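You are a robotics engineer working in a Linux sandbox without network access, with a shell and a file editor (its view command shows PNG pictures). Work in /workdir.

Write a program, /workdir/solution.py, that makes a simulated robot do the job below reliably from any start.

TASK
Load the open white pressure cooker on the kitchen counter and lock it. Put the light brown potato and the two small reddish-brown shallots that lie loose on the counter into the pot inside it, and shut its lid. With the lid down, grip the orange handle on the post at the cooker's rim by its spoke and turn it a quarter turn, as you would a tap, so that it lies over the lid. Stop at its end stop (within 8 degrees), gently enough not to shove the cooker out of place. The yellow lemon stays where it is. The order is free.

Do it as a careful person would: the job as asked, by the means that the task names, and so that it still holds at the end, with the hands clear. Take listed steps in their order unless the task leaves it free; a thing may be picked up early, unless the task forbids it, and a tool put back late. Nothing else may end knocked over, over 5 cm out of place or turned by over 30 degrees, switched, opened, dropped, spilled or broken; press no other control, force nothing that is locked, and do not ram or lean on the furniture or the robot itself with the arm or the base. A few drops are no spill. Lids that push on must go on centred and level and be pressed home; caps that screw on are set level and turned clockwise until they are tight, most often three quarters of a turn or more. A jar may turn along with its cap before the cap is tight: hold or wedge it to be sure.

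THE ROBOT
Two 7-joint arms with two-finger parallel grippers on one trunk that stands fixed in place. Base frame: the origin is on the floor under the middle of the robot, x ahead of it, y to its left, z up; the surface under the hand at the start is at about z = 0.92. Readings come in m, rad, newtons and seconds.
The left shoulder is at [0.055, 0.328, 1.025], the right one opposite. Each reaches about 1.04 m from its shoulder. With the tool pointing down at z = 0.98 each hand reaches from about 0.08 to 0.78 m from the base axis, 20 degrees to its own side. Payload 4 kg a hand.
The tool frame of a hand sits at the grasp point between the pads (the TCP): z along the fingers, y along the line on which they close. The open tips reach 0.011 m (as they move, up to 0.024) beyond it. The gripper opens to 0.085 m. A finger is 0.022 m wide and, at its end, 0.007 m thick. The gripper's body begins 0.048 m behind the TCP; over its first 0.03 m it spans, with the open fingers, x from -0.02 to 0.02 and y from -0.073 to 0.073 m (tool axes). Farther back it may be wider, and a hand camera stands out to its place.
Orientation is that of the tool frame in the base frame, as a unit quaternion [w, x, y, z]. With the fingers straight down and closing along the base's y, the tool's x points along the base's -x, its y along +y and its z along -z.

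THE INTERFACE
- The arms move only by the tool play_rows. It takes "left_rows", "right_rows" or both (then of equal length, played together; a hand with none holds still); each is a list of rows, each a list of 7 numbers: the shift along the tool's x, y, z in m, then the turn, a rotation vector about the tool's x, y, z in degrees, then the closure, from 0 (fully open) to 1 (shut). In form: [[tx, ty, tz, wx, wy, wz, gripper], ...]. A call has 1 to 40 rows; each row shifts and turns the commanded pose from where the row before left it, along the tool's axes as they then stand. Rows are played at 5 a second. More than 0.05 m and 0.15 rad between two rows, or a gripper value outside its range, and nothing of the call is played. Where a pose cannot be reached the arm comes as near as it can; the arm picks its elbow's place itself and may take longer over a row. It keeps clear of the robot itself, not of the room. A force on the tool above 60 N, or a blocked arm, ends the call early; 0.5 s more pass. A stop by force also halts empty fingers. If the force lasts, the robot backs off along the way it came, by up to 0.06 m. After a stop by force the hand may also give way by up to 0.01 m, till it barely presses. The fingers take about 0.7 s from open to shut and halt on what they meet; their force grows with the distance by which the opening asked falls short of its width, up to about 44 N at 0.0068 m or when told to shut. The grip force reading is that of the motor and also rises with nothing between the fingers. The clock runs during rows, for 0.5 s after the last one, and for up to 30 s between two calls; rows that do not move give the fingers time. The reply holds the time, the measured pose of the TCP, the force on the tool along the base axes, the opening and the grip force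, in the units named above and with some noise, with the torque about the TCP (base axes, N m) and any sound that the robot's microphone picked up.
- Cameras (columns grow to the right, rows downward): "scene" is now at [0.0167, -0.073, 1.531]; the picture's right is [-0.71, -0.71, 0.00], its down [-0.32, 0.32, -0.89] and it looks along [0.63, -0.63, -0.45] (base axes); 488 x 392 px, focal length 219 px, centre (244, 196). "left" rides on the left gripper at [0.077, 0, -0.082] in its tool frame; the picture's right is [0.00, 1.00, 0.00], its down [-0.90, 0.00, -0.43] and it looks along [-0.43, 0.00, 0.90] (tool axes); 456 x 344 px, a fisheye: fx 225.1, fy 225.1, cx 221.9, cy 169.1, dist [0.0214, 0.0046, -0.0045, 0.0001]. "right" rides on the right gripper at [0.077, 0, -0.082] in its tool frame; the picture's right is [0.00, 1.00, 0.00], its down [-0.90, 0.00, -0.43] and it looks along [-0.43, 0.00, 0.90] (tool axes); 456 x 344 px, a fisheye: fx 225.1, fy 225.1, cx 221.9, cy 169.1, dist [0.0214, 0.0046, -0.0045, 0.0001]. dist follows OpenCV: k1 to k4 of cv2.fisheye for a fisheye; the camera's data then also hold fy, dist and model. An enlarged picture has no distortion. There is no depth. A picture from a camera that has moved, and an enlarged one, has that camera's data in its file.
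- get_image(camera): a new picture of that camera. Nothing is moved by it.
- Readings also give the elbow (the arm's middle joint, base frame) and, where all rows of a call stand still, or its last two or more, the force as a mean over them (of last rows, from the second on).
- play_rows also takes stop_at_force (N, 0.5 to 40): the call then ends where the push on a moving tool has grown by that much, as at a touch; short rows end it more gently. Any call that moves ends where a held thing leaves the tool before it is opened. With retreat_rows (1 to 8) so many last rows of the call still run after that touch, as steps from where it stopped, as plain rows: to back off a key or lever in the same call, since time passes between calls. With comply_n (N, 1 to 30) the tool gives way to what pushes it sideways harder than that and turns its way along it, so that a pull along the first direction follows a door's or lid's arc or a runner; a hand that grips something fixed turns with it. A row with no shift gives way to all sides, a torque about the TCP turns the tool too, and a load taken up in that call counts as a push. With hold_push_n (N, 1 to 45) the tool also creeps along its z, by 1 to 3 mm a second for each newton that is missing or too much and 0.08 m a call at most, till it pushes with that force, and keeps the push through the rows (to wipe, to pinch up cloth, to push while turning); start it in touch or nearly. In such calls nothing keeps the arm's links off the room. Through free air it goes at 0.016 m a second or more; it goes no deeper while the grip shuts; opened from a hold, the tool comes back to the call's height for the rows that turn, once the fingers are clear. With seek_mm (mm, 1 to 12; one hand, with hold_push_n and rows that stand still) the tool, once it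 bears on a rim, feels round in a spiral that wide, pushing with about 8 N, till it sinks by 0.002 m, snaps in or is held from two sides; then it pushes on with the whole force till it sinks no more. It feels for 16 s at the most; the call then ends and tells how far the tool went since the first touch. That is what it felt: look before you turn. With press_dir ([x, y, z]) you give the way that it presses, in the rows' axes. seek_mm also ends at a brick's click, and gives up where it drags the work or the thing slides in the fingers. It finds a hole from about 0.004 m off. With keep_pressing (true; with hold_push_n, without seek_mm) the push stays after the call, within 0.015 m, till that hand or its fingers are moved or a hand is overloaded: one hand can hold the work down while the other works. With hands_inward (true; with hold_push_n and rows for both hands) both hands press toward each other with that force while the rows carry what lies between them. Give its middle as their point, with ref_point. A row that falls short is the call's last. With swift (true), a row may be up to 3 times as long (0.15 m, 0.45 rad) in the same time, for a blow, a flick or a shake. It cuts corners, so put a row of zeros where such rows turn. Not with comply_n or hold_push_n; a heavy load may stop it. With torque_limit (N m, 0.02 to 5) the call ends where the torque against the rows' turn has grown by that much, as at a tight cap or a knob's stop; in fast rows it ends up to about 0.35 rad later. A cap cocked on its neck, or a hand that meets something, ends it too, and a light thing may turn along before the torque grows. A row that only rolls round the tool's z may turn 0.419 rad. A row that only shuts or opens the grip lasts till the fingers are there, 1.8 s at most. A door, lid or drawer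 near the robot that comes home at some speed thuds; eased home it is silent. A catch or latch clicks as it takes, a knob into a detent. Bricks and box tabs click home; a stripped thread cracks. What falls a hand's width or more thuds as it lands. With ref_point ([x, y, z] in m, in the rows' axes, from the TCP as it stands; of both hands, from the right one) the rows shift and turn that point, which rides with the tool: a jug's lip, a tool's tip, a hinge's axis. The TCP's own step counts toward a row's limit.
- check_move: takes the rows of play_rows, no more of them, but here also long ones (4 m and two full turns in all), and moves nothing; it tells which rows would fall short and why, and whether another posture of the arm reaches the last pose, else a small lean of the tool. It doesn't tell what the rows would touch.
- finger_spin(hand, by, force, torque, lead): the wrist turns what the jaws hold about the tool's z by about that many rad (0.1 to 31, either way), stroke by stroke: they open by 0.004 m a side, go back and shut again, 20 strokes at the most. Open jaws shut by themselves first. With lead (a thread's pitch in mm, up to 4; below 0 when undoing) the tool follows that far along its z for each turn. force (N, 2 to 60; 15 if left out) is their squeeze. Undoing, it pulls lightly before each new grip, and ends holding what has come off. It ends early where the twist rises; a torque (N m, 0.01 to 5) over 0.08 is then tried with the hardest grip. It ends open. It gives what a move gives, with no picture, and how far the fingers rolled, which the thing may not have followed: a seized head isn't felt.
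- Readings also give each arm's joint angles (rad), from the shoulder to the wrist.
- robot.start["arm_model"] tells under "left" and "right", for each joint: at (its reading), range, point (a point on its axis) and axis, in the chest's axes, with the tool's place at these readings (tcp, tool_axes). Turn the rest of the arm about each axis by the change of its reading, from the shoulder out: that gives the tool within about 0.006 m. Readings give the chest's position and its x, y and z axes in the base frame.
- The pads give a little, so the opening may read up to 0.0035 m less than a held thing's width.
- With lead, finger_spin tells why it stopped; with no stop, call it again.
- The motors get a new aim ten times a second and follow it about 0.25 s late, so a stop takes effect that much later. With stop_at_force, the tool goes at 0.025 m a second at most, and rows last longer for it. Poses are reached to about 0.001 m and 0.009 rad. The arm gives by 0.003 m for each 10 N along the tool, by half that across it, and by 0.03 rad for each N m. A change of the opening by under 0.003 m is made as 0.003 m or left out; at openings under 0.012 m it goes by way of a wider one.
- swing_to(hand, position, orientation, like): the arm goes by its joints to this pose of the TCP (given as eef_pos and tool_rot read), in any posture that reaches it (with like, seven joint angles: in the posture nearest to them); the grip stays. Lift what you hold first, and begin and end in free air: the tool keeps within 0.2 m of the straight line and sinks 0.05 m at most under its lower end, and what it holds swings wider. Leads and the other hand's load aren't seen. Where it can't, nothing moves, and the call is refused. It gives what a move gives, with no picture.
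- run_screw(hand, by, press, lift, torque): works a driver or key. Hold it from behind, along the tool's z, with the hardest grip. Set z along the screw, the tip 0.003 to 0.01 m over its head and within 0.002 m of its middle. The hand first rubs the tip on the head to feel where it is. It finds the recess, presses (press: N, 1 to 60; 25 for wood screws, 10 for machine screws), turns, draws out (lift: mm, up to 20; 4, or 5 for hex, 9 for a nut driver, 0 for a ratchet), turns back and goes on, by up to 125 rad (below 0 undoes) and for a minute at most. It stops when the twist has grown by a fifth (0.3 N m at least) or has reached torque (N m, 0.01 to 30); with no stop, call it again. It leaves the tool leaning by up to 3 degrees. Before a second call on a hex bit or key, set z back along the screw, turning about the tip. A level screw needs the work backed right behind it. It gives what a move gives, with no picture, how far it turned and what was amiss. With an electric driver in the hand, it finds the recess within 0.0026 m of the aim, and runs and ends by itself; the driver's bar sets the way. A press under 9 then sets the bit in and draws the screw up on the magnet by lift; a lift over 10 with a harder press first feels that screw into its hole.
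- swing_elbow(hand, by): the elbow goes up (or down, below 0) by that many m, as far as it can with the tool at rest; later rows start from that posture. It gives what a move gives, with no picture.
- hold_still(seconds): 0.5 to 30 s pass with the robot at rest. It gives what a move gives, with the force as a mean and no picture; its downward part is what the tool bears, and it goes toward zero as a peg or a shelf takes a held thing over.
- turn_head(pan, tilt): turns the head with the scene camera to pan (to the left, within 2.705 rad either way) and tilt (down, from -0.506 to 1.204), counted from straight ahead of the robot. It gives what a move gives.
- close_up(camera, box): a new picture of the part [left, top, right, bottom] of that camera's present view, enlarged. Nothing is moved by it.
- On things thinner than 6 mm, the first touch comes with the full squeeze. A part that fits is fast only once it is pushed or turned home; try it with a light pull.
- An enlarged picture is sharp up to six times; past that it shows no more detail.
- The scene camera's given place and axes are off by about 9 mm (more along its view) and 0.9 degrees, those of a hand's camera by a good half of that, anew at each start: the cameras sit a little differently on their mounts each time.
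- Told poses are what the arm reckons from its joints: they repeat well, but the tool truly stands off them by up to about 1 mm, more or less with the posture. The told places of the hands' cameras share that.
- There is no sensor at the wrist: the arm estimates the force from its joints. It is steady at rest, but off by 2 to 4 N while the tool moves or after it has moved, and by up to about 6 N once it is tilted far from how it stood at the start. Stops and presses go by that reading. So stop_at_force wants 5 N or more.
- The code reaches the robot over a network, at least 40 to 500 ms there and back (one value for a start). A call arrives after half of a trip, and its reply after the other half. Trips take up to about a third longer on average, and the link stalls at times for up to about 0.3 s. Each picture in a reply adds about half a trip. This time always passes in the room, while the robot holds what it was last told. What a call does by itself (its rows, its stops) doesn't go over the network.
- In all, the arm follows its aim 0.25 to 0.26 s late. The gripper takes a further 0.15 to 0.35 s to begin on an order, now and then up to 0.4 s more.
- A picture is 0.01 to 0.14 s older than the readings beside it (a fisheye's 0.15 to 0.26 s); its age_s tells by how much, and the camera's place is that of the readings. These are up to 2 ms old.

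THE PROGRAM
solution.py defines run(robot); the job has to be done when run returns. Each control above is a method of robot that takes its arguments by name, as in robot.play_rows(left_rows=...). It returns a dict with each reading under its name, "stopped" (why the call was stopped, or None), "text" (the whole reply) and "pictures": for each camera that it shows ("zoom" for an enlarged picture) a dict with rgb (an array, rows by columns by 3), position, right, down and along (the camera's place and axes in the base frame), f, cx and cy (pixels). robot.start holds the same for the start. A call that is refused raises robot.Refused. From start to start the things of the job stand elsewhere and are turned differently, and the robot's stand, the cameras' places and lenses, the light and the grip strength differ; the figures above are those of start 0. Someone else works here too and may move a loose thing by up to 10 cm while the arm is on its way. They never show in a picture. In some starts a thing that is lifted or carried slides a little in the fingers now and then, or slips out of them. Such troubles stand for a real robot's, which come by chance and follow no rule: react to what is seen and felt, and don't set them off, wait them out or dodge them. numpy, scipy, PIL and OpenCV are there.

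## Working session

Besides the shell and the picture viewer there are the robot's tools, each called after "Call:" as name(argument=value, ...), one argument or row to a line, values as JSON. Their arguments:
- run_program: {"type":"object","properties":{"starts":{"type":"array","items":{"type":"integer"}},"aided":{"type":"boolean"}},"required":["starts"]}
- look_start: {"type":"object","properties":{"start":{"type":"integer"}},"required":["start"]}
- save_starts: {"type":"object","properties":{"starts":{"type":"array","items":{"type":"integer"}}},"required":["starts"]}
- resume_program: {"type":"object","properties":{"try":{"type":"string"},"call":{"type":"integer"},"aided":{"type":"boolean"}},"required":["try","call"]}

Start 0 reads:
clock: 0.0
left_eef_pos: [0.3737, 0.3355, 1.129]
left_tool_rot: [0.001, 0.0, 1.0, 0.0]
left_ft_force: [0.0, 0.0, 0.0]
left_torque: [0.0, 0.0, 0.0]
left_grip_width: 0.0851
left_grasp_force: 0.1
left_joint angles: [-1.906, -0.367, -1.347, 1.569, -0.358, 1.651, -2.599]
left_elbow: [0.102, 0.1788, 1.4151]
right_eef_pos: [0.3733, -0.3351, 1.1291]
right_tool_rot: [0.0, 0.0, 1.0, 0.0]
right_ft_force: [0.0, 0.0, 0.0]
right_torque: [0.0, 0.0, 0.0]
right_grip_width: 0.0851
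right_grasp_force: 0.0
right_joint angles: [2.04, -0.733, 1.047, 1.618, 0.653, 1.874, 2.238]
right_elbow: [0.1929, -0.5742, 1.341]
chest position: [0.0, 0.0001, 1.0249]
chest axes: [[1.0, 0.0, 0.0], [0.0, 1.0, 0.0], [0.0, 0.0, 1.0]]
head pan, tilt: [-0.787, 0.464]
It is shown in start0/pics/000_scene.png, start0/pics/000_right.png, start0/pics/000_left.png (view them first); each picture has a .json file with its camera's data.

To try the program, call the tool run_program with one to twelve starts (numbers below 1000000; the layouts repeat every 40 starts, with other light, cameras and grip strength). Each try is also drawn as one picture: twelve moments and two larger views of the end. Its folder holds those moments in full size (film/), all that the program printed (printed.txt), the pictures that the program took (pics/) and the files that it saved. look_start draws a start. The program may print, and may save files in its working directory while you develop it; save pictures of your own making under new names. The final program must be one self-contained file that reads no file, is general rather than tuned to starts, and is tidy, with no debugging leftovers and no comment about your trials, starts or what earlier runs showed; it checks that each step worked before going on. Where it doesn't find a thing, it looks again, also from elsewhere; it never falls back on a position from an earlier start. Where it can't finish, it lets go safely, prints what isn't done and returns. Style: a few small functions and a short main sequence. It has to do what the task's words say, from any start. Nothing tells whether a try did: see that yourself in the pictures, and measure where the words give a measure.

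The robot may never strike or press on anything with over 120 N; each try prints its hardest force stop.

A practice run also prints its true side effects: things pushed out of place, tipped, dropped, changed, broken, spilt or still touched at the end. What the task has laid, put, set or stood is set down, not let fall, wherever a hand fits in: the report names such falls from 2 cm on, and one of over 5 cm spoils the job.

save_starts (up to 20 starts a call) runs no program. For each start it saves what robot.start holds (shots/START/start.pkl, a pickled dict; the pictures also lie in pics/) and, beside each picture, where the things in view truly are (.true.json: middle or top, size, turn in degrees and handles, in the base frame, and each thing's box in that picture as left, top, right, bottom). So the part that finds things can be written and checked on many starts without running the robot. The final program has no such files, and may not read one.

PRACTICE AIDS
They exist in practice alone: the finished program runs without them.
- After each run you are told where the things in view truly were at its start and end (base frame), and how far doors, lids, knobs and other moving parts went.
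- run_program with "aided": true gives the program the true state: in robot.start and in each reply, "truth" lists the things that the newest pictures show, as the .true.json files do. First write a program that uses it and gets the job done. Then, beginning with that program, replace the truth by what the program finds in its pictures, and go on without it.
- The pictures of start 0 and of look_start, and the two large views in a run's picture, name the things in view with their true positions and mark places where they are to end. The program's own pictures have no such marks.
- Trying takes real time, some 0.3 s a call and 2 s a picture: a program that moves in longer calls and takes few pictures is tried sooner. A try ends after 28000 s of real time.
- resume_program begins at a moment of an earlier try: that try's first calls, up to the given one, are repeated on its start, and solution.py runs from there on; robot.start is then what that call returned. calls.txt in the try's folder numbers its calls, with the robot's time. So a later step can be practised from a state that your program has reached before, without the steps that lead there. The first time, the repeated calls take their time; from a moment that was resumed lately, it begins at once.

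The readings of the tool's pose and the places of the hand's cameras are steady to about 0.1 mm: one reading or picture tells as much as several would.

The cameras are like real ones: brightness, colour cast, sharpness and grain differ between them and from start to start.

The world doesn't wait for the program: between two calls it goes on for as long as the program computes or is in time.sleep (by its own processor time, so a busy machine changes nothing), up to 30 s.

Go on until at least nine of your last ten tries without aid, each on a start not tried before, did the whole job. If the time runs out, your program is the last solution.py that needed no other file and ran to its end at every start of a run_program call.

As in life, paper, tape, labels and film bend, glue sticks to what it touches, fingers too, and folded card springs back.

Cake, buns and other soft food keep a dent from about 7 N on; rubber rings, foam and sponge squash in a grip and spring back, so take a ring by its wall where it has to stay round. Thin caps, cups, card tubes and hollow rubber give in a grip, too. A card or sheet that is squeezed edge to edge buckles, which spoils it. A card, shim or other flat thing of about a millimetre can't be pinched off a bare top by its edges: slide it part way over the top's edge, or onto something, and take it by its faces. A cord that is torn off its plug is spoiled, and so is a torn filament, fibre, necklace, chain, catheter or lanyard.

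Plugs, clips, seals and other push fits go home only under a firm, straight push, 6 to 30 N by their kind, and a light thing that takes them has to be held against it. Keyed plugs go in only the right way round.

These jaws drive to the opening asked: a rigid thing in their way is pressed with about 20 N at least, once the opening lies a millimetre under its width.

```bash
cd /workdir; ls -laR . | head -50; cat start0/pics/*.json
```

```text
.:
total 16
drwxr-xr-x  4 agent agent 4096 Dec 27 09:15 .
drwxr-xr-x 22 root  root  4096 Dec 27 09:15 ..
drwxr-xr-x  2 agent agent 4096 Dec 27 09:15 pics
drwxr-xr-x  3 agent agent 4096 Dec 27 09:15 start0

./pics:
total 8
drwxr-xr-x 2 agent agent 4096 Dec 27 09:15 .
drwxr-xr-x 4 agent agent 4096 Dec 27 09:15 ..

./start0:
total 12
drwxr-xr-x 3 agent agent 4096 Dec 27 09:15 .
drwxr-xr-x 4 agent agent 4096 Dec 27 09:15 ..
drwxr-xr-x 2 agent agent 4096 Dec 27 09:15 pics

./start0/pics:
total 796
drwxr-xr-x 2 agent agent   4096 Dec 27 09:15 .
drwxr-xr-x 3 agent agent   4096 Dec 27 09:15 ..
-rw-r--r-- 1 agent agent    269 Jan  1  1970 000_left.json
-rw-r--r-- 1 agent agent 254926 Jan  1  1970 000_left.png
-rw-r--r-- 1 agent agent    272 Jan  1  1970 000_right.json
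-rw-r--r-- 1 agent agent 233193 Jan  1  1970 000_right.png
-rw-r--r-- 1 agent agent    198 Jan  1  1970 000_scene.json
-rw-r--r-- 1 agent agent 302435 Jan  1  1970 000_scene.png
{"position": [0.2965, 0.3362, 1.2112], "right": [-0.0006, 1.0, 0.0002], "down": [0.902, 0.0005, 0.4319], "along": [0.4319, 0.0005, -0.902], "f": 225.1, "cx": 221.9, "cy": 169.1, "fy": 225.1, "dist": [0.0214, 0.0046, -0.0045, 0.0001], "model": "fisheye", "age_s": 0.197}{"position": [0.297, -0.3344, 1.2098], "right": [-0.0016, 1.0, -0.0002], "down": [0.9026, 0.0015, 0.4304], "along": [0.4304, 0.0005, -0.9026], "f": 225.1, "cx": 221.9, "cy": 169.1, "fy": 225.1, "dist": [0.0214, 0.0046, -0.0045, 0.0001], "model": "fisheye", "age_s": 0.175}{"position": [0.0167, -0.073, 1.531], "right": [-0.7084, -0.7058, 0.0], "down": [-0.3164, 0.3176, -0.8939], "along": [0.6309, -0.6333, -0.4483], "f": 218.7, "cx": 244.0, "cy": 196.0, "age_s": 0.025}
```

View /workdir/start0/pics/000_scene.png

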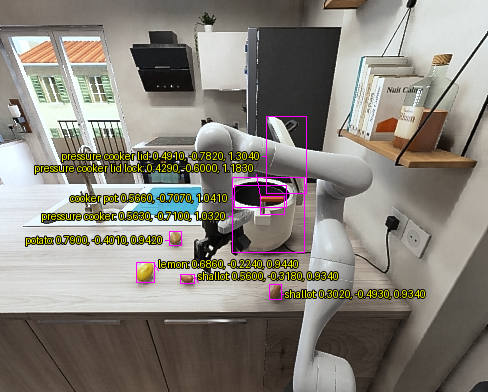

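View /workdir/start0/pics/000_right.png

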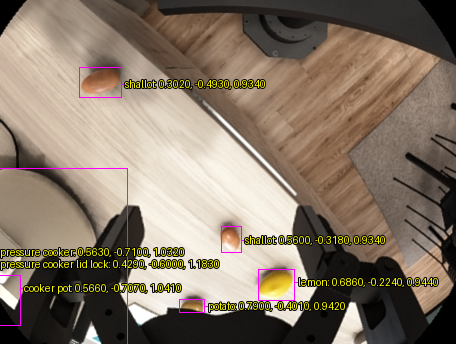

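View /workdir/start0/pics/000_left.png

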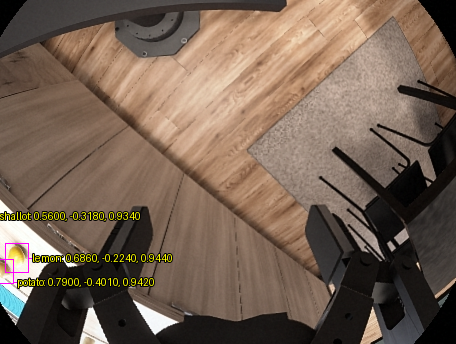

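Call:
save_starts(
  starts=[0,1,2,3,4,5,6,7,8,9,10,11,12,13,14,15,16,17,18,19],
)

```text
shots/0: start.pkl, pics/000_scene.true.json, pics/000_right.true.json, pics/000_left.true.json
shots/1: start.pkl, pics/000_scene.true.json, pics/000_right.true.json, pics/000_left.true.json
shots/2: start.pkl, pics/000_scene.true.json, pics/000_right.true.json, pics/000_left.true.json
shots/3: start.pkl, pics/000_scene.true.json, pics/000_right.true.json, pics/000_left.true.json
shots/4: start.pkl, pics/000_scene.true.json, pics/000_right.true.json, pics/000_left.true.json
shots/5: start.pkl, pics/000_scene.true.json, pics/000_right.true.json, pics/000_left.true.json
shots/6: start.pkl, pics/000_scene.true.json, pics/000_right.true.json, pics/000_left.true.json
shots/7: start.pkl, pics/000_scene.true.json, pics/000_right.true.json, pics/000_left.true.json
shots/8: start.pkl, pics/000_scene.true.json, pics/000_right.true.json, pics/000_left.true.json
shots/9: start.pkl, pics/000_scene.true.json, pics/000_right.true.json, pics/000_left.true.json
shots/10: start.pkl, pics/000_scene.true.json, pics/000_right.true.json, pics/000_left.true.json
shots/11: start.pkl, pics/000_scene.true.json, pics/000_right.true.json, pics/000_left.true.json
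shots/12: start.pkl, pics/000_scene.true.json, pics/000_right.true.json, pics/000_left.true.json
shots/13: start.pkl, pics/000_scene.true.json, pics/000_right.true.json, pics/000_left.true.json
shots/14: start.pkl, pics/000_scene.true.json, pics/000_right.true.json, pics/000_left.true.json
shots/15: start.pkl, pics/000_scene.true.json, pics/000_right.true.json, pics/000_left.true.json
shots/16: start.pkl, pics/000_scene.true.json, pics/000_right.true.json, pics/000_left.true.json
shots/17: start.pkl, pics/000_scene.true.json, pics/000_right.true.json, pics/000_left.true.json
shots/18: start.pkl, pics/000_scene.true.json, pics/000_right.true.json, pics/000_left.true.json
shots/19: start.pkl, pics/000_scene.true.json, pics/000_right.true.json, pics/000_left.true.json
```

Call:
look_start(
  start=1,
)

```text
clock: 0.0
left_eef_pos: [0.373, 0.3358, 1.1296]
left_tool_rot: [0.0, -0.004, 1.0, 0.003]
left_ft_force: [0.0, 0.0, 0.0]
left_torque: [0.0, 0.0, 0.0]
left_grip_width: 0.0851
left_grasp_force: 0.1
left_joint angles: [1.902, -0.574, 1.164, 1.62, 0.536, 1.749, 2.431]
left_elbow: [0.1419, 0.5379, 1.381]
right_eef_pos: [0.3735, -0.3356, 1.1291]
right_tool_rot: [0.0, 0.0, 1.0, 0.0]
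right_ft_force: [0.0, 0.0, 0.0]
right_torque: [0.0, 0.0, 0.0]
right_grip_width: 0.0851
right_grasp_force: 0.2
right_joint angles: [2.039, -0.733, 1.047, 1.618, 0.653, 1.874, 2.238]
right_elbow: [0.193, -0.5742, 1.341]
chest position: [-0.0, 0.0, 1.0247]
chest axes: [[1.0, 0.0, 0.0], [0.0, 1.0, 0.0], [0.0, 0.0, 1.0]]
head pan, tilt: [-0.7, 0.503]
pictures: runs/002_start1/pics/000_scene.png, runs/002_start1/pics/000_right.png, runs/002_start1/pics/000_left.png
```

Call:
save_starts(
  starts=[20,21,22,23,24,25,26,27,28,29,30,31,32,33,34,35,36,37,38,39],
)

```text
shots/20: start.pkl, pics/000_scene.true.json, pics/000_right.true.json, pics/000_left.true.json
shots/21: start.pkl, pics/000_scene.true.json, pics/000_right.true.json, pics/000_left.true.json
shots/22: start.pkl, pics/000_scene.true.json, pics/000_right.true.json, pics/000_left.true.json
shots/23: start.pkl, pics/000_scene.true.json, pics/000_right.true.json, pics/000_left.true.json
shots/24: start.pkl, pics/000_scene.true.json, pics/000_right.true.json, pics/000_left.true.json
shots/25: start.pkl, pics/000_scene.true.json, pics/000_right.true.json, pics/000_left.true.json
shots/26: start.pkl, pics/000_scene.true.json, pics/000_right.true.json, pics/000_left.true.json
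shots/27: start.pkl, pics/000_scene.true.json, pics/000_right.true.json, pics/000_left.true.json
shots/28: start.pkl, pics/000_scene.true.json, pics/000_right.true.json, pics/000_left.true.json
shots/29: start.pkl, pics/000_scene.true.json, pics/000_right.true.json, pics/000_left.true.json
shots/30: start.pkl, pics/000_scene.true.json, pics/000_right.true.json, pics/000_left.true.json
shots/31: start.pkl, pics/000_scene.true.json, pics/000_right.true.json, pics/000_left.true.json
shots/32: start.pkl, pics/000_scene.true.json, pics/000_right.true.json, pics/000_left.true.json
shots/33: start.pkl, pics/000_scene.true.json, pics/000_right.true.json, pics/000_left.true.json
shots/34: start.pkl, pics/000_scene.true.json, pics/000_right.true.json, pics/000_left.true.json
shots/35: start.pkl, pics/000_scene.true.json, pics/000_right.true.json, pics/000_left.true.json
shots/36: start.pkl, pics/000_scene.true.json, pics/000_right.true.json, pics/000_left.true.json
shots/37: start.pkl, pics/000_scene.true.json, pics/000_right.true.json, pics/000_left.true.json
shots/38: start.pkl, pics/000_scene.true.json, pics/000_right.true.json, pics/000_left.true.json
shots/39: start.pkl, pics/000_scene.true.json, pics/000_right.true.json, pics/000_left.true.json
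```

```bash
cd /workdir; ls -R shots/0 runs; for f in shots/0/pics/*.true.json; do echo $f; cat $f; echo; done; python3 -c "
import pickle,pprint
d=pickle.load(open('shots/0/start.pkl','rb'))
for k,v in d.items():
    if k=='pictures':
        for c,p in v.items(): print(c,{a:(b if a!='rgb' else b.shape) for a,b in p.items()})
    else: print(k,repr(v))
"; nproc; free -g; python3 --version; pip list 2>/dev/null
```

```text
runs:
002_start1

runs/002_start1:
pics

runs/002_start1/pics:
000_left.json
000_left.png
000_right.json
000_right.png
000_scene.json
000_scene.png

shots/0:
pics
start.pkl

shots/0/pics:
000_left.json
000_left.png
000_left.true.json
000_right.json
000_right.png
000_right.true.json
000_scene.json
000_scene.png
000_scene.true.json
shots/0/pics/000_left.true.json
{"time_s": 0.0, "things": [{"name": "potato", "centre": [0.79, -0.401, 0.942], "size": [0.079, 0.054, 0.046], "yaw": 164.0, "tilt": 13, "foot_top_z": [0.913, 0.972], "box": [-7, 259, 13, 283]}, {"name": "cooker pot", "centre": [0.566, -0.707, 1.041], "size": [0.224, 0.218, 0.172], "yaw": 135.0, "tilt": 0, "foot_top_z": [0.955, 1.127]}, {"name": "shallot", "centre": [0.302, -0.493, 0.934], "size": [0.057, 0.031, 0.029], "yaw": 102.0, "tilt": 15, "foot_top_z": [0.912, 0.956]}, {"name": "shallot", "centre": [0.56, -0.318, 0.934], "size": [0.06, 0.032, 0.03], "yaw": -165.0, "tilt": 13, "foot_top_z": [0.911, 0.956], "box": [-28, 204, -12, 224]}, {"name": "pressure cooker lid", "centre": [0.491, -0.782, 1.304], "handles": [[0.479, -0.794, 1.421]], "moves": "turns", "axis": [0.71, -0.71, 0.0], "pivot": [0.449, -0.824, 1.148], "now": 64.9, "shut_open": [0.0, 85.0]}, {"name": "pressure cooker lid lock", "centre": [0.429, -0.6, 1.183], "handles": [[0.412, -0.617, 1.193]], "moves": "turns", "axis": [0.0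, 0.0, 1.0], "pivot": [0.444, -0.585, 1.17], "now": 0.0, "shut_open": [0.0, 90.0]}, {"name": "lemon", "centre": [0.686, -0.224, 0.944], "corners": [[0.694, -0.257, 0.943], [0.716, -0.243, 0.949], [0.673, -0.191, 0.944], [0.656, -0.204, 0.937]], "top_z": 0.968, "box": [5, 243, 28, 272]}, {"name": "pressure cooker", "centre": [0.563, -0.71, 1.032], "size": [0.37, 0.352, 0.225], "yaw": 135.0, "tilt": 0, "foot_top_z": [0.92, 1.145]}]}
shots/0/pics/000_right.true.json
{"time_s": 0.0, "things": [{"name": "potato", "centre": [0.79, -0.401, 0.942], "size": [0.079, 0.054, 0.046], "yaw": 164.0, "tilt": 13, "foot_top_z": [0.913, 0.972], "box": [179, 299, 204, 312]}, {"name": "cooker pot", "centre": [0.566, -0.707, 1.041], "size": [0.224, 0.218, 0.172], "yaw": 135.0, "tilt": 0, "foot_top_z": [0.955, 1.127], "box": [-26, 275, 20, 325]}, {"name": "shallot", "centre": [0.302, -0.493, 0.934], "size": [0.057, 0.031, 0.029], "yaw": 102.0, "tilt": 15, "foot_top_z": [0.912, 0.956], "box": [79, 67, 121, 97]}, {"name": "shallot", "centre": [0.56, -0.318, 0.934], "size": [0.06, 0.032, 0.03], "yaw": -165.0, "tilt": 13, "foot_top_z": [0.911, 0.956], "box": [221, 226, 241, 252]}, {"name": "pressure cooker lid", "centre": [0.491, -0.782, 1.304], "handles": [[0.479, -0.794, 1.421]], "moves": "turns", "axis": [0.71, -0.71, 0.0], "pivot": [0.449, -0.824, 1.148], "now": 64.9, "shut_open": [0.0, 85.0]}, {"name": "pressure cooker lid lock", "centre": [0.429, -0.6, 1.183], "handles": [[0.412, -0.617, 1.193]], "moves": "turns", "axis": [0.0, 0.0, 1.0], "pivot": [0.444, -0.585, 1.17], "now": 0.0, "shut_open": [0.0, 90.0], "box": [-31, 254, -6, 293]}, {"name": "lemon", "centre": [0.686, -0.224, 0.944], "corners": [[0.694, -0.257, 0.943], [0.716, -0.243, 0.949], [0.673, -0.191, 0.944], [0.656, -0.204, 0.937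]], "top_z": 0.968, "box": [258, 269, 294, 300]}, {"name": "pressure cooker", "centre": [0.563, -0.71, 1.032], "size": [0.37, 0.352, 0.225], "yaw": 135.0, "tilt": 0, "foot_top_z": [0.92, 1.145], "box": [-40, 168, 127, 379]}]}
shots/0/pics/000_scene.true.json
{"time_s": 0.0, "things": [{"name": "potato", "centre": [0.79, -0.401, 0.942], "size": [0.079, 0.054, 0.046], "yaw": 164.0, "tilt": 13, "foot_top_z": [0.913, 0.972], "box": [169, 231, 181, 245]}, {"name": "cooker pot", "centre": [0.566, -0.707, 1.041], "size": [0.224, 0.218, 0.172], "yaw": 135.0, "tilt": 0, "foot_top_z": [0.955, 1.127], "box": [234, 185, 286, 207]}, {"name": "shallot", "centre": [0.302, -0.493, 0.934], "size": [0.057, 0.031, 0.029], "yaw": 102.0, "tilt": 15, "foot_top_z": [0.912, 0.956], "box": [269, 284, 281, 299]}, {"name": "shallot", "centre": [0.56, -0.318, 0.934], "size": [0.06, 0.032, 0.03], "yaw": -165.0, "tilt": 13, "foot_top_z": [0.911, 0.956], "box": [180, 274, 194, 283]}, {"name": "pressure cooker lid", "centre": [0.491, -0.782, 1.304], "handles": [[0.479, -0.794, 1.421]], "moves": "turns", "axis": [0.71, -0.71, 0.0], "pivot": [0.449, -0.824, 1.148], "now": 64.9, "shut_open": [0.0, 85.0], "box": [266, 116, 306, 193]}, {"name": "pressure cooker lid lock", "centre": [0.429, -0.6, 1.183], "handles": [[0.412, -0.617, 1.193]], "moves": "turns", "axis": [0.0, 0.0, 1.0], "pivot": [0.444, -0.585, 1.17], "now": 0.0, "shut_open": [0.0, 90.0], "box": [260, 196, 284, 214]}, {"name": "lemon", "centre": [0.686, -0.224, 0.944], "corners": [[0.694, -0.257, 0.943], [0.716, -0.243, 0.949], [0.673, -0.191, 0.944], [0.656, -0.204, 0.937]], "top_z": 0.968, "box": [136, 262, 154, 282]}, {"name": "pressure cooker", "centre": [0.563, -0.71, 1.032], "size": [0.37, 0.352, 0.225], "yaw": 135.0, "tilt": 0, "foot_top_z":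 [0.92, 1.145], "box": [232, 177, 304, 252]}]}
stopped None
text 'clock: 0.0\nleft_eef_pos: [0.3737, 0.3355, 1.129]\nleft_tool_rot: [0.001, 0.0, 1.0, 0.0]\nleft_ft_force: [0.0, 0.0, 0.0]\nleft_torque: [0.0, 0.0, 0.0]\nleft_grip_width: 0.0851\nleft_grasp_force: 0.1\nleft_joint angles: [-1.906, -0.367, -1.347, 1.569, -0.358, 1.651, -2.599]\nleft_elbow: [0.102, 0.1788, 1.4151]\nright_eef_pos: [0.3733, -0.3351, 1.1291]\nright_tool_rot: [0.0, 0.0, 1.0, 0.0]\nright_ft_force: [0.0, 0.0, 0.0]\nright_torque: [0.0, 0.0, 0.0]\nright_grip_width: 0.0851\nright_grasp_force: 0.0\nright_joint angles: [2.04, -0.733, 1.047, 1.618, 0.653, 1.874, 2.238]\nright_elbow: [0.1929, -0.5742, 1.341]\nchest position: [0.0, 0.0001, 1.0249]\nchest axes: [[1.0, 0.0, 0.0], [0.0, 1.0, 0.0], [0.0, 0.0, 1.0]]\nhead pan, tilt: [-0.787, 0.464]'
clock 0.0
left_eef_pos [0.3737, 0.3355, 1.129]
left_tool_rot [0.001, 0.0, 1.0, 0.0]
left_ft_force [0.0, 0.0, 0.0]
left_torque [0.0, 0.0, 0.0]
left_grip_width 0.0851
left_grasp_force 0.1
left_joint angles [-1.906, -0.367, -1.347, 1.569, -0.358, 1.651, -2.599]
left_elbow [0.102, 0.1788, 1.4151]
right_eef_pos [0.3733, -0.3351, 1.1291]
right_tool_rot [0.0, 0.0, 1.0, 0.0]
right_ft_force [0.0, 0.0, 0.0]
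right_torque [0.0, 0.0, 0.0]
right_grip_width 0.0851
right_grasp_force 0.0
right_joint angles [2.04, -0.733, 1.047, 1.618, 0.653, 1.874, 2.238]
right_elbow [0.1929, -0.5742, 1.341]
chest position [0.0, 0.0001, 1.0249]
chest axes [[1.0, 0.0, 0.0], [0.0, 1.0, 0.0], [0.0, 0.0, 1.0]]
head pan, tilt [-0.787, 0.464]
scene {'position': array([ 0.0167, -0.073 ,  1.531 ]), 'right': array([-0.7084, -0.7058,  0.    ]), 'down': array([-0.3164,  0.3176, -0.8939]), 'along': array([ 0.6309, -0.6333, -0.4483]), 'f': 218.7, 'cx': 244.0, 'cy': 196.0, 'age_s': 0.025, 'rgb': (392, 488, 3)}
right {'position': array([ 0.297 , -0.3344,  1.2098]), 'right': array([-1.6e-03,  1.0e+00, -2.0e-04]), 'down': array([0.9026, 0.0015, 0.4304]), 'along': array([ 4.304e-01,  5.000e-04, -9.026e-01]), 'f': 225.1, 'cx': 221.9, 'cy': 169.1, 'fy': 225.1, 'dist': array([ 0.0214,  0.0046, -0.0045,  0.0001]), 'model': 'fisheye', 'age_s': 0.175, 'rgb': (344, 456, 3)}
left {'position': array([0.2965, 0.3362, 1.2112]), 'right': array([-6.e-04,  1.e+00,  2.e-04]), 'down': array([9.020e-01, 5.000e-04, 4.319e-01]), 'along': array([ 4.319e-01,  5.000e-04, -9.020e-01]), 'f': 225.1, 'cx': 221.9, 'cy': 169.1, 'fy': 225.1, 'dist': array([ 0.0214,  0.0046, -0.0045,  0.0001]), 'model': 'fisheye', 'age_s': 0.197, 'rgb': (344, 456, 3)}
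arm_model {'left': {'at': [-1.9052, -0.36634, -1.34722, 1.56923, -0.35849, 1.65056, -2.5981], 'range': [[-3.05433, 3.05433], [-2.19911, 2.19911], [-3.05433, 3.05433], [0.03491, 2.53073], [-3.05433, 3.05433], [-2.04204, 2.04204], [-3.05433, 3.05433]], 'point': [[0.06, 0.33, -0.1284], [0.0549, 0.3282, 0.0], [0.0736, 0.2549, 0.1964], [0.1016, 0.1787, 0.3906], [0.2827, 0.2811, 0.4052], [0.3732, 0.3355, 0.4138], [0.3735, 0.3354, 0.2463]], 'axis': [[0.0, 0.0, -1.0], [-0.9446, -0.3282, 0.0], [0.1176, -0.3384, 0.9336], [-0.5083, 0.7872, 0.3494], [0.8533, 0.5151, 0.0809], [-0.5168, 0.8561, -0.0004], [0.0012, 0.0002, -1.0]], 'slides': [False, False, False, False, False, False, False], 'tcp': [0.3737, 0.3354, 0.1043], 'tool_axes': [[-1.0, 0.0005, -0.0012], [0.0005, 1.0, 0.0002], [0.0012, 0.0002, -1.0]]}, 'right': {'at': [2.03942, -0.73286, 1.04737, 1.61879, 0.6524, 1.87396, 2.23716], 'range': [[-3.05433, 3.05433], [-2.19911, 2.19911], [-3.05433, 3.05433], [0.03491, 2.53073], [-3.05433, 3.05433], [-2.04204, 2.04204], [-3.05433, 3.05433]], 'point': [[0.06, -0.33, -0.1284], [0.0648, -0.3276, 0.0], [0.1341, -0.4503, 0.1564], [0.1929, -0.5736, 0.3164], [0.3111, -0.415, 0.3823], [0.3735, -0.3354, 0.4139], [0.3733, -0.3353, 0.2465]], 'axis': [[0.0, 0.0, 1.0], [-0.8922, -0.4517, 0.0], [-0.3022, 0.5968, -0.7433], [-0.7367, 0.3486, 0.5794], [-0.5898, -0.7505, -0.2983], [-0.7862, 0.6179, -0.0001], [0.0001, 0.0002, 1.0]], 'slides': [False, False, False, False, False, False, False], 'tcp': [0.3733, -0.3353, 0.1044], 'tool_axes': [[-1.0, -0.0002, 0.0001], [-0.0002, 1.0, -0.0002], [-0.0001, -0.0002, -1.0]]}}
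2
               total        used        free      shared  buff/cache   available
Mem:               3           0           3           0           0           3
Swap:              0           0           0
Python 3.13.15
```

```bash
cd /workdir; python3 -c "
import json,pickle,numpy as np
for s in range(40):
    T={}
    for c in ['scene','right','left']:
        t=json.load(open(f'shots/{s}/pics/000_{c}.true.json'))['things']
        if len(t)>len(T): T=t
    d=pickle.load(open(f'shots/{s}/start.pkl','rb'))
    g=lambda n:[x for x in T if x['name']==n]
    pot=g('cooker pot')[0]; lid=g('pressure cooker lid')[0]; lk=g('pressure cooker lid lock')[0]; ck=g('pressure cooker')[0]
    print(s,d['head pan, tilt'],'pot',pot['centre'],pot['size'],pot['yaw'],pot['foot_top_z'],'ck',ck['size'],ck['foot_top_z'],'lid',lid['pivot'],lid['axis'],lid['now'],lid['shut_open'],'lock',lk['pivot'],lk['handles'],lk['axis'],lk['now'],lk['shut_open'])
"
python3 -c "
import json,pickle,numpy as np
for s in range(40):
    T={}
    for c in ['scene','right','left']:
        t=json.load(open(f'shots/{s}/pics/000_{c}.true.json'))['things']
        if len(t)>len(T): T=t
    print(s,[(x['name'],x['centre'],x.get('size'),x.get('yaw')) for x in T if 'cook' not in x['name']])
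"; python3 -c "import cv2,scipy,numpy;print(cv2.__version__,scipy.__version__,numpy.__version__)"; python3 -c "import matplotlib"; python3 -c "import mujoco"; which gcc
```

```text
0 [-0.787, 0.464] pot [0.566, -0.707, 1.041] [0.224, 0.218, 0.172] 135.0 [0.955, 1.127] ck [0.37, 0.352, 0.225] [0.92, 1.145] lid [0.449, -0.824, 1.148] [0.71, -0.71, 0.0] 64.9 [0.0, 85.0] lock [0.444, -0.585, 1.17] [[0.412, -0.617, 1.193]] [0.0, 0.0, 1.0] 0.0 [0.0, 90.0]
0 [('potato', [0.79, -0.401, 0.942], [0.079, 0.054, 0.046], 164.0), ('shallot', [0.302, -0.493, 0.934], [0.057, 0.031, 0.029], 102.0), ('shallot', [0.56, -0.318, 0.934], [0.06, 0.032, 0.03], -165.0), ('lemon', [0.686, -0.224, 0.944], None, None)]
1 [('potato', [0.693, -0.402, 0.942], [0.079, 0.054, 0.046], 55.0), ('shallot', [0.52, -0.344, 0.934], [0.057, 0.031, 0.029], -103.0), ('shallot', [0.62, -0.179, 0.934], [0.06, 0.032, 0.03], -122.0), ('lemon', [0.721, -0.259, 0.944], None, None)]
2 [('potato', [0.939, -0.372, 0.942], [0.079, 0.054, 0.046], 94.0), ('shallot', [0.457, -0.386, 0.934], [0.057, 0.031, 0.029], -106.0), ('shallot', [0.713, -0.138, 0.934], [0.06, 0.032, 0.03], 156.0)]
3 [('potato', [0.801, -0.301, 0.942], [0.079, 0.054, 0.046], -125.0), ('shallot', [0.588, -0.223, 0.934], [0.057, 0.031, 0.029], 108.0), ('shallot', [0.878, -0.342, 0.934], [0.06, 0.032, 0.03], -126.0), ('lemon', [0.721, -0.188, 0.944], None, None)]
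4 [('potato', [0.899, -0.287, 0.942], [0.079, 0.054, 0.046], 96.0), ('shallot', [0.656, -0.215, 0.934], [0.057, 0.031, 0.029], -7.0), ('shallot', [0.47, -0.444, 0.934], [0.06, 0.032, 0.03], -17.0), ('lemon', [0.721, -0.188, 0.944], None, None)]
5 [('potato', [0.936, -0.276, 0.942], [0.079, 0.054, 0.046], 170.0), ('shallot', [0.564, -0.191, 0.934], [0.057, 0.031, 0.029], -128.0), ('shallot', [0.489, -0.357, 0.934], [0.06, 0.032, 0.03], -179.0)]
6 [('potato', [0.873, -0.256, 0.942], [0.079, 0.054, 0.046], 8.0), ('shallot', [0.38, -0.357, 0.934], [0.057, 0.031, 0.029], -180.0), ('shallot', [0.643, -0.297, 0.934], [0.06, 0.032, 0.03], 24.0), ('lemon', [0.721, -0.188, 0.944], None, None)]
7 [('potato', [0.896, -0.293, 0.942], [0.079, 0.054, 0.046], -19.0), ('shallot', [0.587, -0.407, 0.934], [0.057, 0.031, 0.029], 6.0), ('shallot', [0.582, -0.221, 0.934], [0.06, 0.032, 0.03], 39.0)]
8 [('potato', [0.614, -0.258, 0.942], [0.079, 0.054, 0.046], 45.0), ('shallot', [0.492, -0.419, 0.934], [0.057, 0.031, 0.029], -101.0), ('shallot', [0.811, -0.371, 0.934], [0.06, 0.032, 0.03], 155.0), ('lemon', [0.686, -0.224, 0.944], None, None)]
9 [('potato', [0.774, -0.365, 0.942], [0.079, 0.054, 0.046], 33.0), ('shallot', [0.475, -0.391, 0.934], [0.057, 0.031, 0.029], 168.0), ('shallot', [0.677, -0.312, 0.934], [0.06, 0.032, 0.03], 54.0), ('lemon', [0.756, -0.224, 0.944], None, None)]
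10 [('potato', [0.938, -0.311, 0.942], [0.079, 0.054, 0.046], 25.0), ('shallot', [0.542, -0.207, 0.934], [0.057, 0.031, 0.029], 53.0), ('shallot', [0.519, -0.379, 0.934], [0.06, 0.032, 0.03], -37.0), ('lemon', [0.721, -0.188, 0.944], None, None)]
11 [('potato', [0.788, -0.388, 0.942], [0.079, 0.054, 0.046], -21.0), ('shallot', [0.445, -0.504, 0.934], [0.057, 0.031, 0.029], 4.0), ('shallot', [0.581, -0.185, 0.934], [0.06, 0.032, 0.03], -51.0), ('lemon', [0.686, -0.224, 0.944], None, None)]
12 [('potato', [0.8, -0.449, 0.942], [0.079, 0.054, 0.046], 19.0), ('shallot', [0.475, -0.354, 0.934], [0.057, 0.031, 0.029], 14.0), ('shallot', [0.874, -0.377, 0.934], [0.06, 0.032, 0.03], 18.0), ('lemon', [0.721, -0.188, 0.944], None, None)]
13 [('potato', [0.755, -0.308, 0.942], [0.079, 0.054, 0.046], -161.0), ('shallot', [0.48, -0.253, 0.934], [0.057, 0.031, 0.029], -137.0), ('shallot', [0.673, -0.142, 0.934], [0.06, 0.032, 0.03], 41.0), ('lemon', [0.721, -0.188, 0.944], None, None)]
14 [('potato', [0.771, -0.309, 0.942], [0.079, 0.054, 0.046], -149.0), ('shallot', [0.493, -0.283, 0.934], [0.057, 0.031, 0.029], 155.0), ('shallot', [0.619, -0.129, 0.934], [0.06, 0.032, 0.03], -57.0), ('lemon', [0.686, -0.224, 0.944], None, None)]
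15 [('potato', [0.66, -0.311, 0.942], [0.079, 0.054, 0.046], 21.0), ('shallot', [0.388, -0.392, 0.934], [0.057, 0.031, 0.029], -25.0), ('shallot', [0.571, -0.231, 0.934], [0.06, 0.032, 0.03], 61.0), ('lemon', [0.721, -0.188, 0.944], None, None)]
16 [('potato', [0.842, -0.344, 0.942], [0.079, 0.054, 0.046], -17.0), ('shallot', [0.655, -0.109, 0.934], [0.057, 0.031, 0.029], 13.0), ('shallot', [0.721, -0.325, 0.934], [0.06, 0.032, 0.03], 15.0)]
17 [('potato', [0.953, -0.288, 0.942], [0.079, 0.054, 0.046], -9.0), ('shallot', [0.376, -0.37, 0.934], [0.057, 0.031, 0.029], 87.0), ('shallot', [0.641, -0.133, 0.934], [0.06, 0.032, 0.03], 175.0)]
18 [('potato', [0.899, -0.307, 0.942], [0.079, 0.054, 0.046], -8.0), ('shallot', [0.682, -0.114, 0.934], [0.057, 0.031, 0.029], -134.0), ('shallot', [0.481, -0.335, 0.934], [0.06, 0.032, 0.03], 63.0)]
19 [('potato', [0.91, -0.343, 0.942], [0.079, 0.054, 0.046], 68.0), ('shallot', [0.704, -0.344, 0.934], [0.057, 0.031, 0.029], -137.0), ('shallot', [0.577, -0.239, 0.934], [0.06, 0.032, 0.03], -134.0), ('lemon', [0.721, -0.188, 0.944], None, None)]
20 [('potato', [0.643, -0.185, 0.942], [0.079, 0.054, 0.046], -131.0), ('shallot', [0.776, -0.358, 0.934], [0.057, 0.031, 0.029], -34.0), ('shallot', [0.461, -0.272, 0.934], [0.06, 0.032, 0.03], -106.0)]
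21 [('potato', [0.796, -0.308, 0.942], [0.079, 0.054, 0.046], -154.0), ('shallot', [0.621, -0.16, 0.934], [0.057, 0.031, 0.029], -10.0), ('shallot', [0.714, -0.279, 0.934], [0.06, 0.032, 0.03], 119.0), ('lemon', [0.721, -0.188, 0.944], None, None)]
22 [('potato', [0.886, -0.445, 0.941], [0.079, 0.054, 0.046], 47.0), ('shallot', [0.555, -0.191, 0.934], [0.057, 0.031, 0.029], 99.0), ('shallot', [0.805, -0.315, 0.934], [0.06, 0.032, 0.03], 136.0), ('lemon', [0.721, -0.188, 0.944], None, None)]
23 [('potato', [0.8, -0.419, 0.942], [0.079, 0.054, 0.046], -118.0), ('shallot', [0.48, -0.248, 0.934], [0.057, 0.031, 0.029], 37.0), ('shallot', [0.642, -0.297, 0.934], [0.06, 0.032, 0.03], 161.0), ('lemon', [0.686, -0.224, 0.944], None, None)]
24 [('potato', [0.886, -0.369, 0.942], [0.079, 0.054, 0.046], 68.0), ('shallot', [0.49, -0.283, 0.934], [0.057, 0.031, 0.029], -147.0), ('shallot', [0.847, -0.216, 0.934], [0.06, 0.032, 0.03], -25.0), ('lemon', [0.721, -0.188, 0.944], None, None)]
25 [('potato', [0.886, -0.311, 0.942], [0.079, 0.054, 0.046], -136.0), ('shallot', [0.583, -0.171, 0.934], [0.057, 0.031, 0.029], -137.0), ('shallot', [0.78, -0.296, 0.934], [0.06, 0.032, 0.03], 71.0), ('lemon', [0.721, -0.188, 0.944], None, None)]
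26 [('potato', [0.971, -0.318, 0.942], [0.079, 0.054, 0.046], -175.0), ('shallot', [0.399, -0.367, 0.934], [0.057, 0.031, 0.029], -141.0), ('shallot', [0.533, -0.41, 0.934], [0.06, 0.032, 0.03], 0.0), ('lemon', [0.721, -0.188, 0.944], None, None)]
27 [('potato', [0.74, -0.345, 0.942], [0.079, 0.054, 0.046], -131.0), ('shallot', [0.538, -0.29, 0.934], [0.057, 0.031, 0.029], 47.0), ('shallot', [0.62, -0.32, 0.934], [0.06, 0.032, 0.03], -76.0), ('lemon', [0.686, -0.224, 0.944], None, None)]
28 [('potato', [0.916, -0.248, 0.942], [0.079, 0.054, 0.046], -29.0), ('shallot', [0.44, -0.469, 0.934], [0.057, 0.031, 0.029], 77.0), ('shallot', [0.43, -0.321, 0.934], [0.06, 0.032, 0.03], -3.0), ('lemon', [0.721, -0.188, 0.944], None, None)]
29 [('potato', [0.987, -0.355, 0.942], [0.079, 0.054, 0.046], 50.0), ('shallot', [0.515, -0.505, 0.934], [0.057, 0.031, 0.029], -31.0), ('shallot', [0.618, -0.278, 0.934], [0.06, 0.032, 0.03], -133.0), ('lemon', [0.756, -0.224, 0.944], None, None)]
30 [('potato', [0.936, -0.249, 0.942], [0.079, 0.054, 0.046], -35.0), ('shallot', [0.687, -0.25, 0.934], [0.057, 0.031, 0.029], -56.0), ('shallot', [0.418, -0.411, 0.934], [0.06, 0.032, 0.03], 18.0), ('lemon', [0.721, -0.188, 0.944], None, None)]
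31 [('potato', [0.809, -0.48, 0.942], [0.079, 0.054, 0.046], 47.0), ('shallot', [0.487, -0.345, 0.934], [0.057, 0.031, 0.029], -17.0), ('shallot', [0.714, -0.541, 0.934], [0.06, 0.032, 0.03], -11.0), ('lemon', [0.686, -0.224, 0.944], None, None)]
32 [('potato', [0.954, -0.223, 0.942], [0.079, 0.054, 0.046], 58.0), ('shallot', [0.53, -0.356, 0.934], [0.057, 0.031, 0.029], -87.0), ('shallot', [0.7, -0.27, 0.934], [0.06, 0.032, 0.03], -46.0)]
33 [('potato', [0.833, -0.344, 0.942], [0.079, 0.054, 0.046], 91.0), ('shallot', [0.537, -0.346, 0.934], [0.057, 0.031, 0.029], 40.0), ('shallot', [0.641, -0.187, 0.934], [0.06, 0.032, 0.03], -1.0)]
34 [('potato', [0.791, -0.28, 0.942], [0.079, 0.054, 0.046], 60.0), ('shallot', [0.615, -0.17, 0.934], [0.057, 0.031, 0.029], 91.0), ('shallot', [0.639, -0.311, 0.934], [0.06, 0.032, 0.03], 54.0), ('lemon', [0.686, -0.224, 0.944], None, None)]
35 [('potato', [0.644, -0.244, 0.942], [0.079, 0.054, 0.046], -90.0), ('shallot', [0.546, -0.488, 0.934], [0.057, 0.031, 0.029], -130.0), ('shallot', [0.801, -0.15, 0.934], [0.06, 0.032, 0.03], -67.0), ('lemon', [0.756, -0.224, 0.944], None, None)]
36 [('potato', [0.859, -0.334, 0.942], [0.079, 0.054, 0.046], 123.0), ('shallot', [0.437, -0.479, 0.934], [0.057, 0.031, 0.029], 17.0), ('shallot', [0.696, -0.344, 0.934], [0.06, 0.032, 0.03], -151.0), ('lemon', [0.721, -0.188, 0.944], None, None)]
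37 [('potato', [0.854, -0.311, 0.942], [0.079, 0.054, 0.046], 15.0), ('shallot', [0.493, -0.263, 0.934], [0.057, 0.031, 0.029], -95.0), ('shallot', [0.724, -0.535, 0.934], [0.06, 0.032, 0.03], -31.0), ('lemon', [0.686, -0.224, 0.944], None, None)]
38 [('potato', [0.862, -0.253, 0.942], [0.079, 0.054, 0.046], 125.0), ('shallot', [0.793, -0.395, 0.934], [0.057, 0.031, 0.029], 156.0), ('shallot', [0.684, -0.167, 0.934], [0.06, 0.032, 0.03], -20.0), ('lemon', [0.721, -0.259, 0.944], None, None)]
39 [('potato', [0.892, -0.303, 0.942], [0.079, 0.054, 0.046], 121.0), ('shallot', [0.591, -0.322, 0.934], [0.057, 0.031, 0.029], -2.0), ('shallot', [0.449, -0.305, 0.934], [0.06, 0.032, 0.03], -12.0), ('lemon', [0.721, -0.188, 0.944], None, None)]
4.12.0 1.16.1 2.3.5Traceback (most recent call last):
  File "<string>", line 10, in <module>
    pot=g('cooker pot')[0]; lid=g('pressure cooker lid')[0]; lk=g('pressure cooker lid lock')[0]; ck=g('pressure cooker')[0]
                                                                                                     ~~~~~~~~~~~~~~~~~~~~^^^
IndexError: list index out of range
Traceback (most recent call last):
  File "<string>", line 1, in <module>
    import matplotlib
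ModuleNotFoundError: No module named 'matplotlib'
which: no gcc in (/usr/local/sbin:/usr/local/bin:/usr/sbin:/usr/bin:/sbin:/bin)
```

```bash
cd /workdir; mkdir -p view; python3 -c "
from PIL import Image, ImageDraw
for k in range(4):
    im=Image.new('RGB',(488*4,392*3))
    for i in range(12):
        s=k*12+i
        if s>=40: break
        a=Image.open(f'shots/{s}/pics/000_scene.png').convert('RGB'); ImageDraw.Draw(a).text((5,5),str(s),fill=(255,0,0))
        im.paste(a,((i%4)*488,(i//4)*392))
    im.save(f'view/m{k}.png')
"
```

```text
(no output)
```

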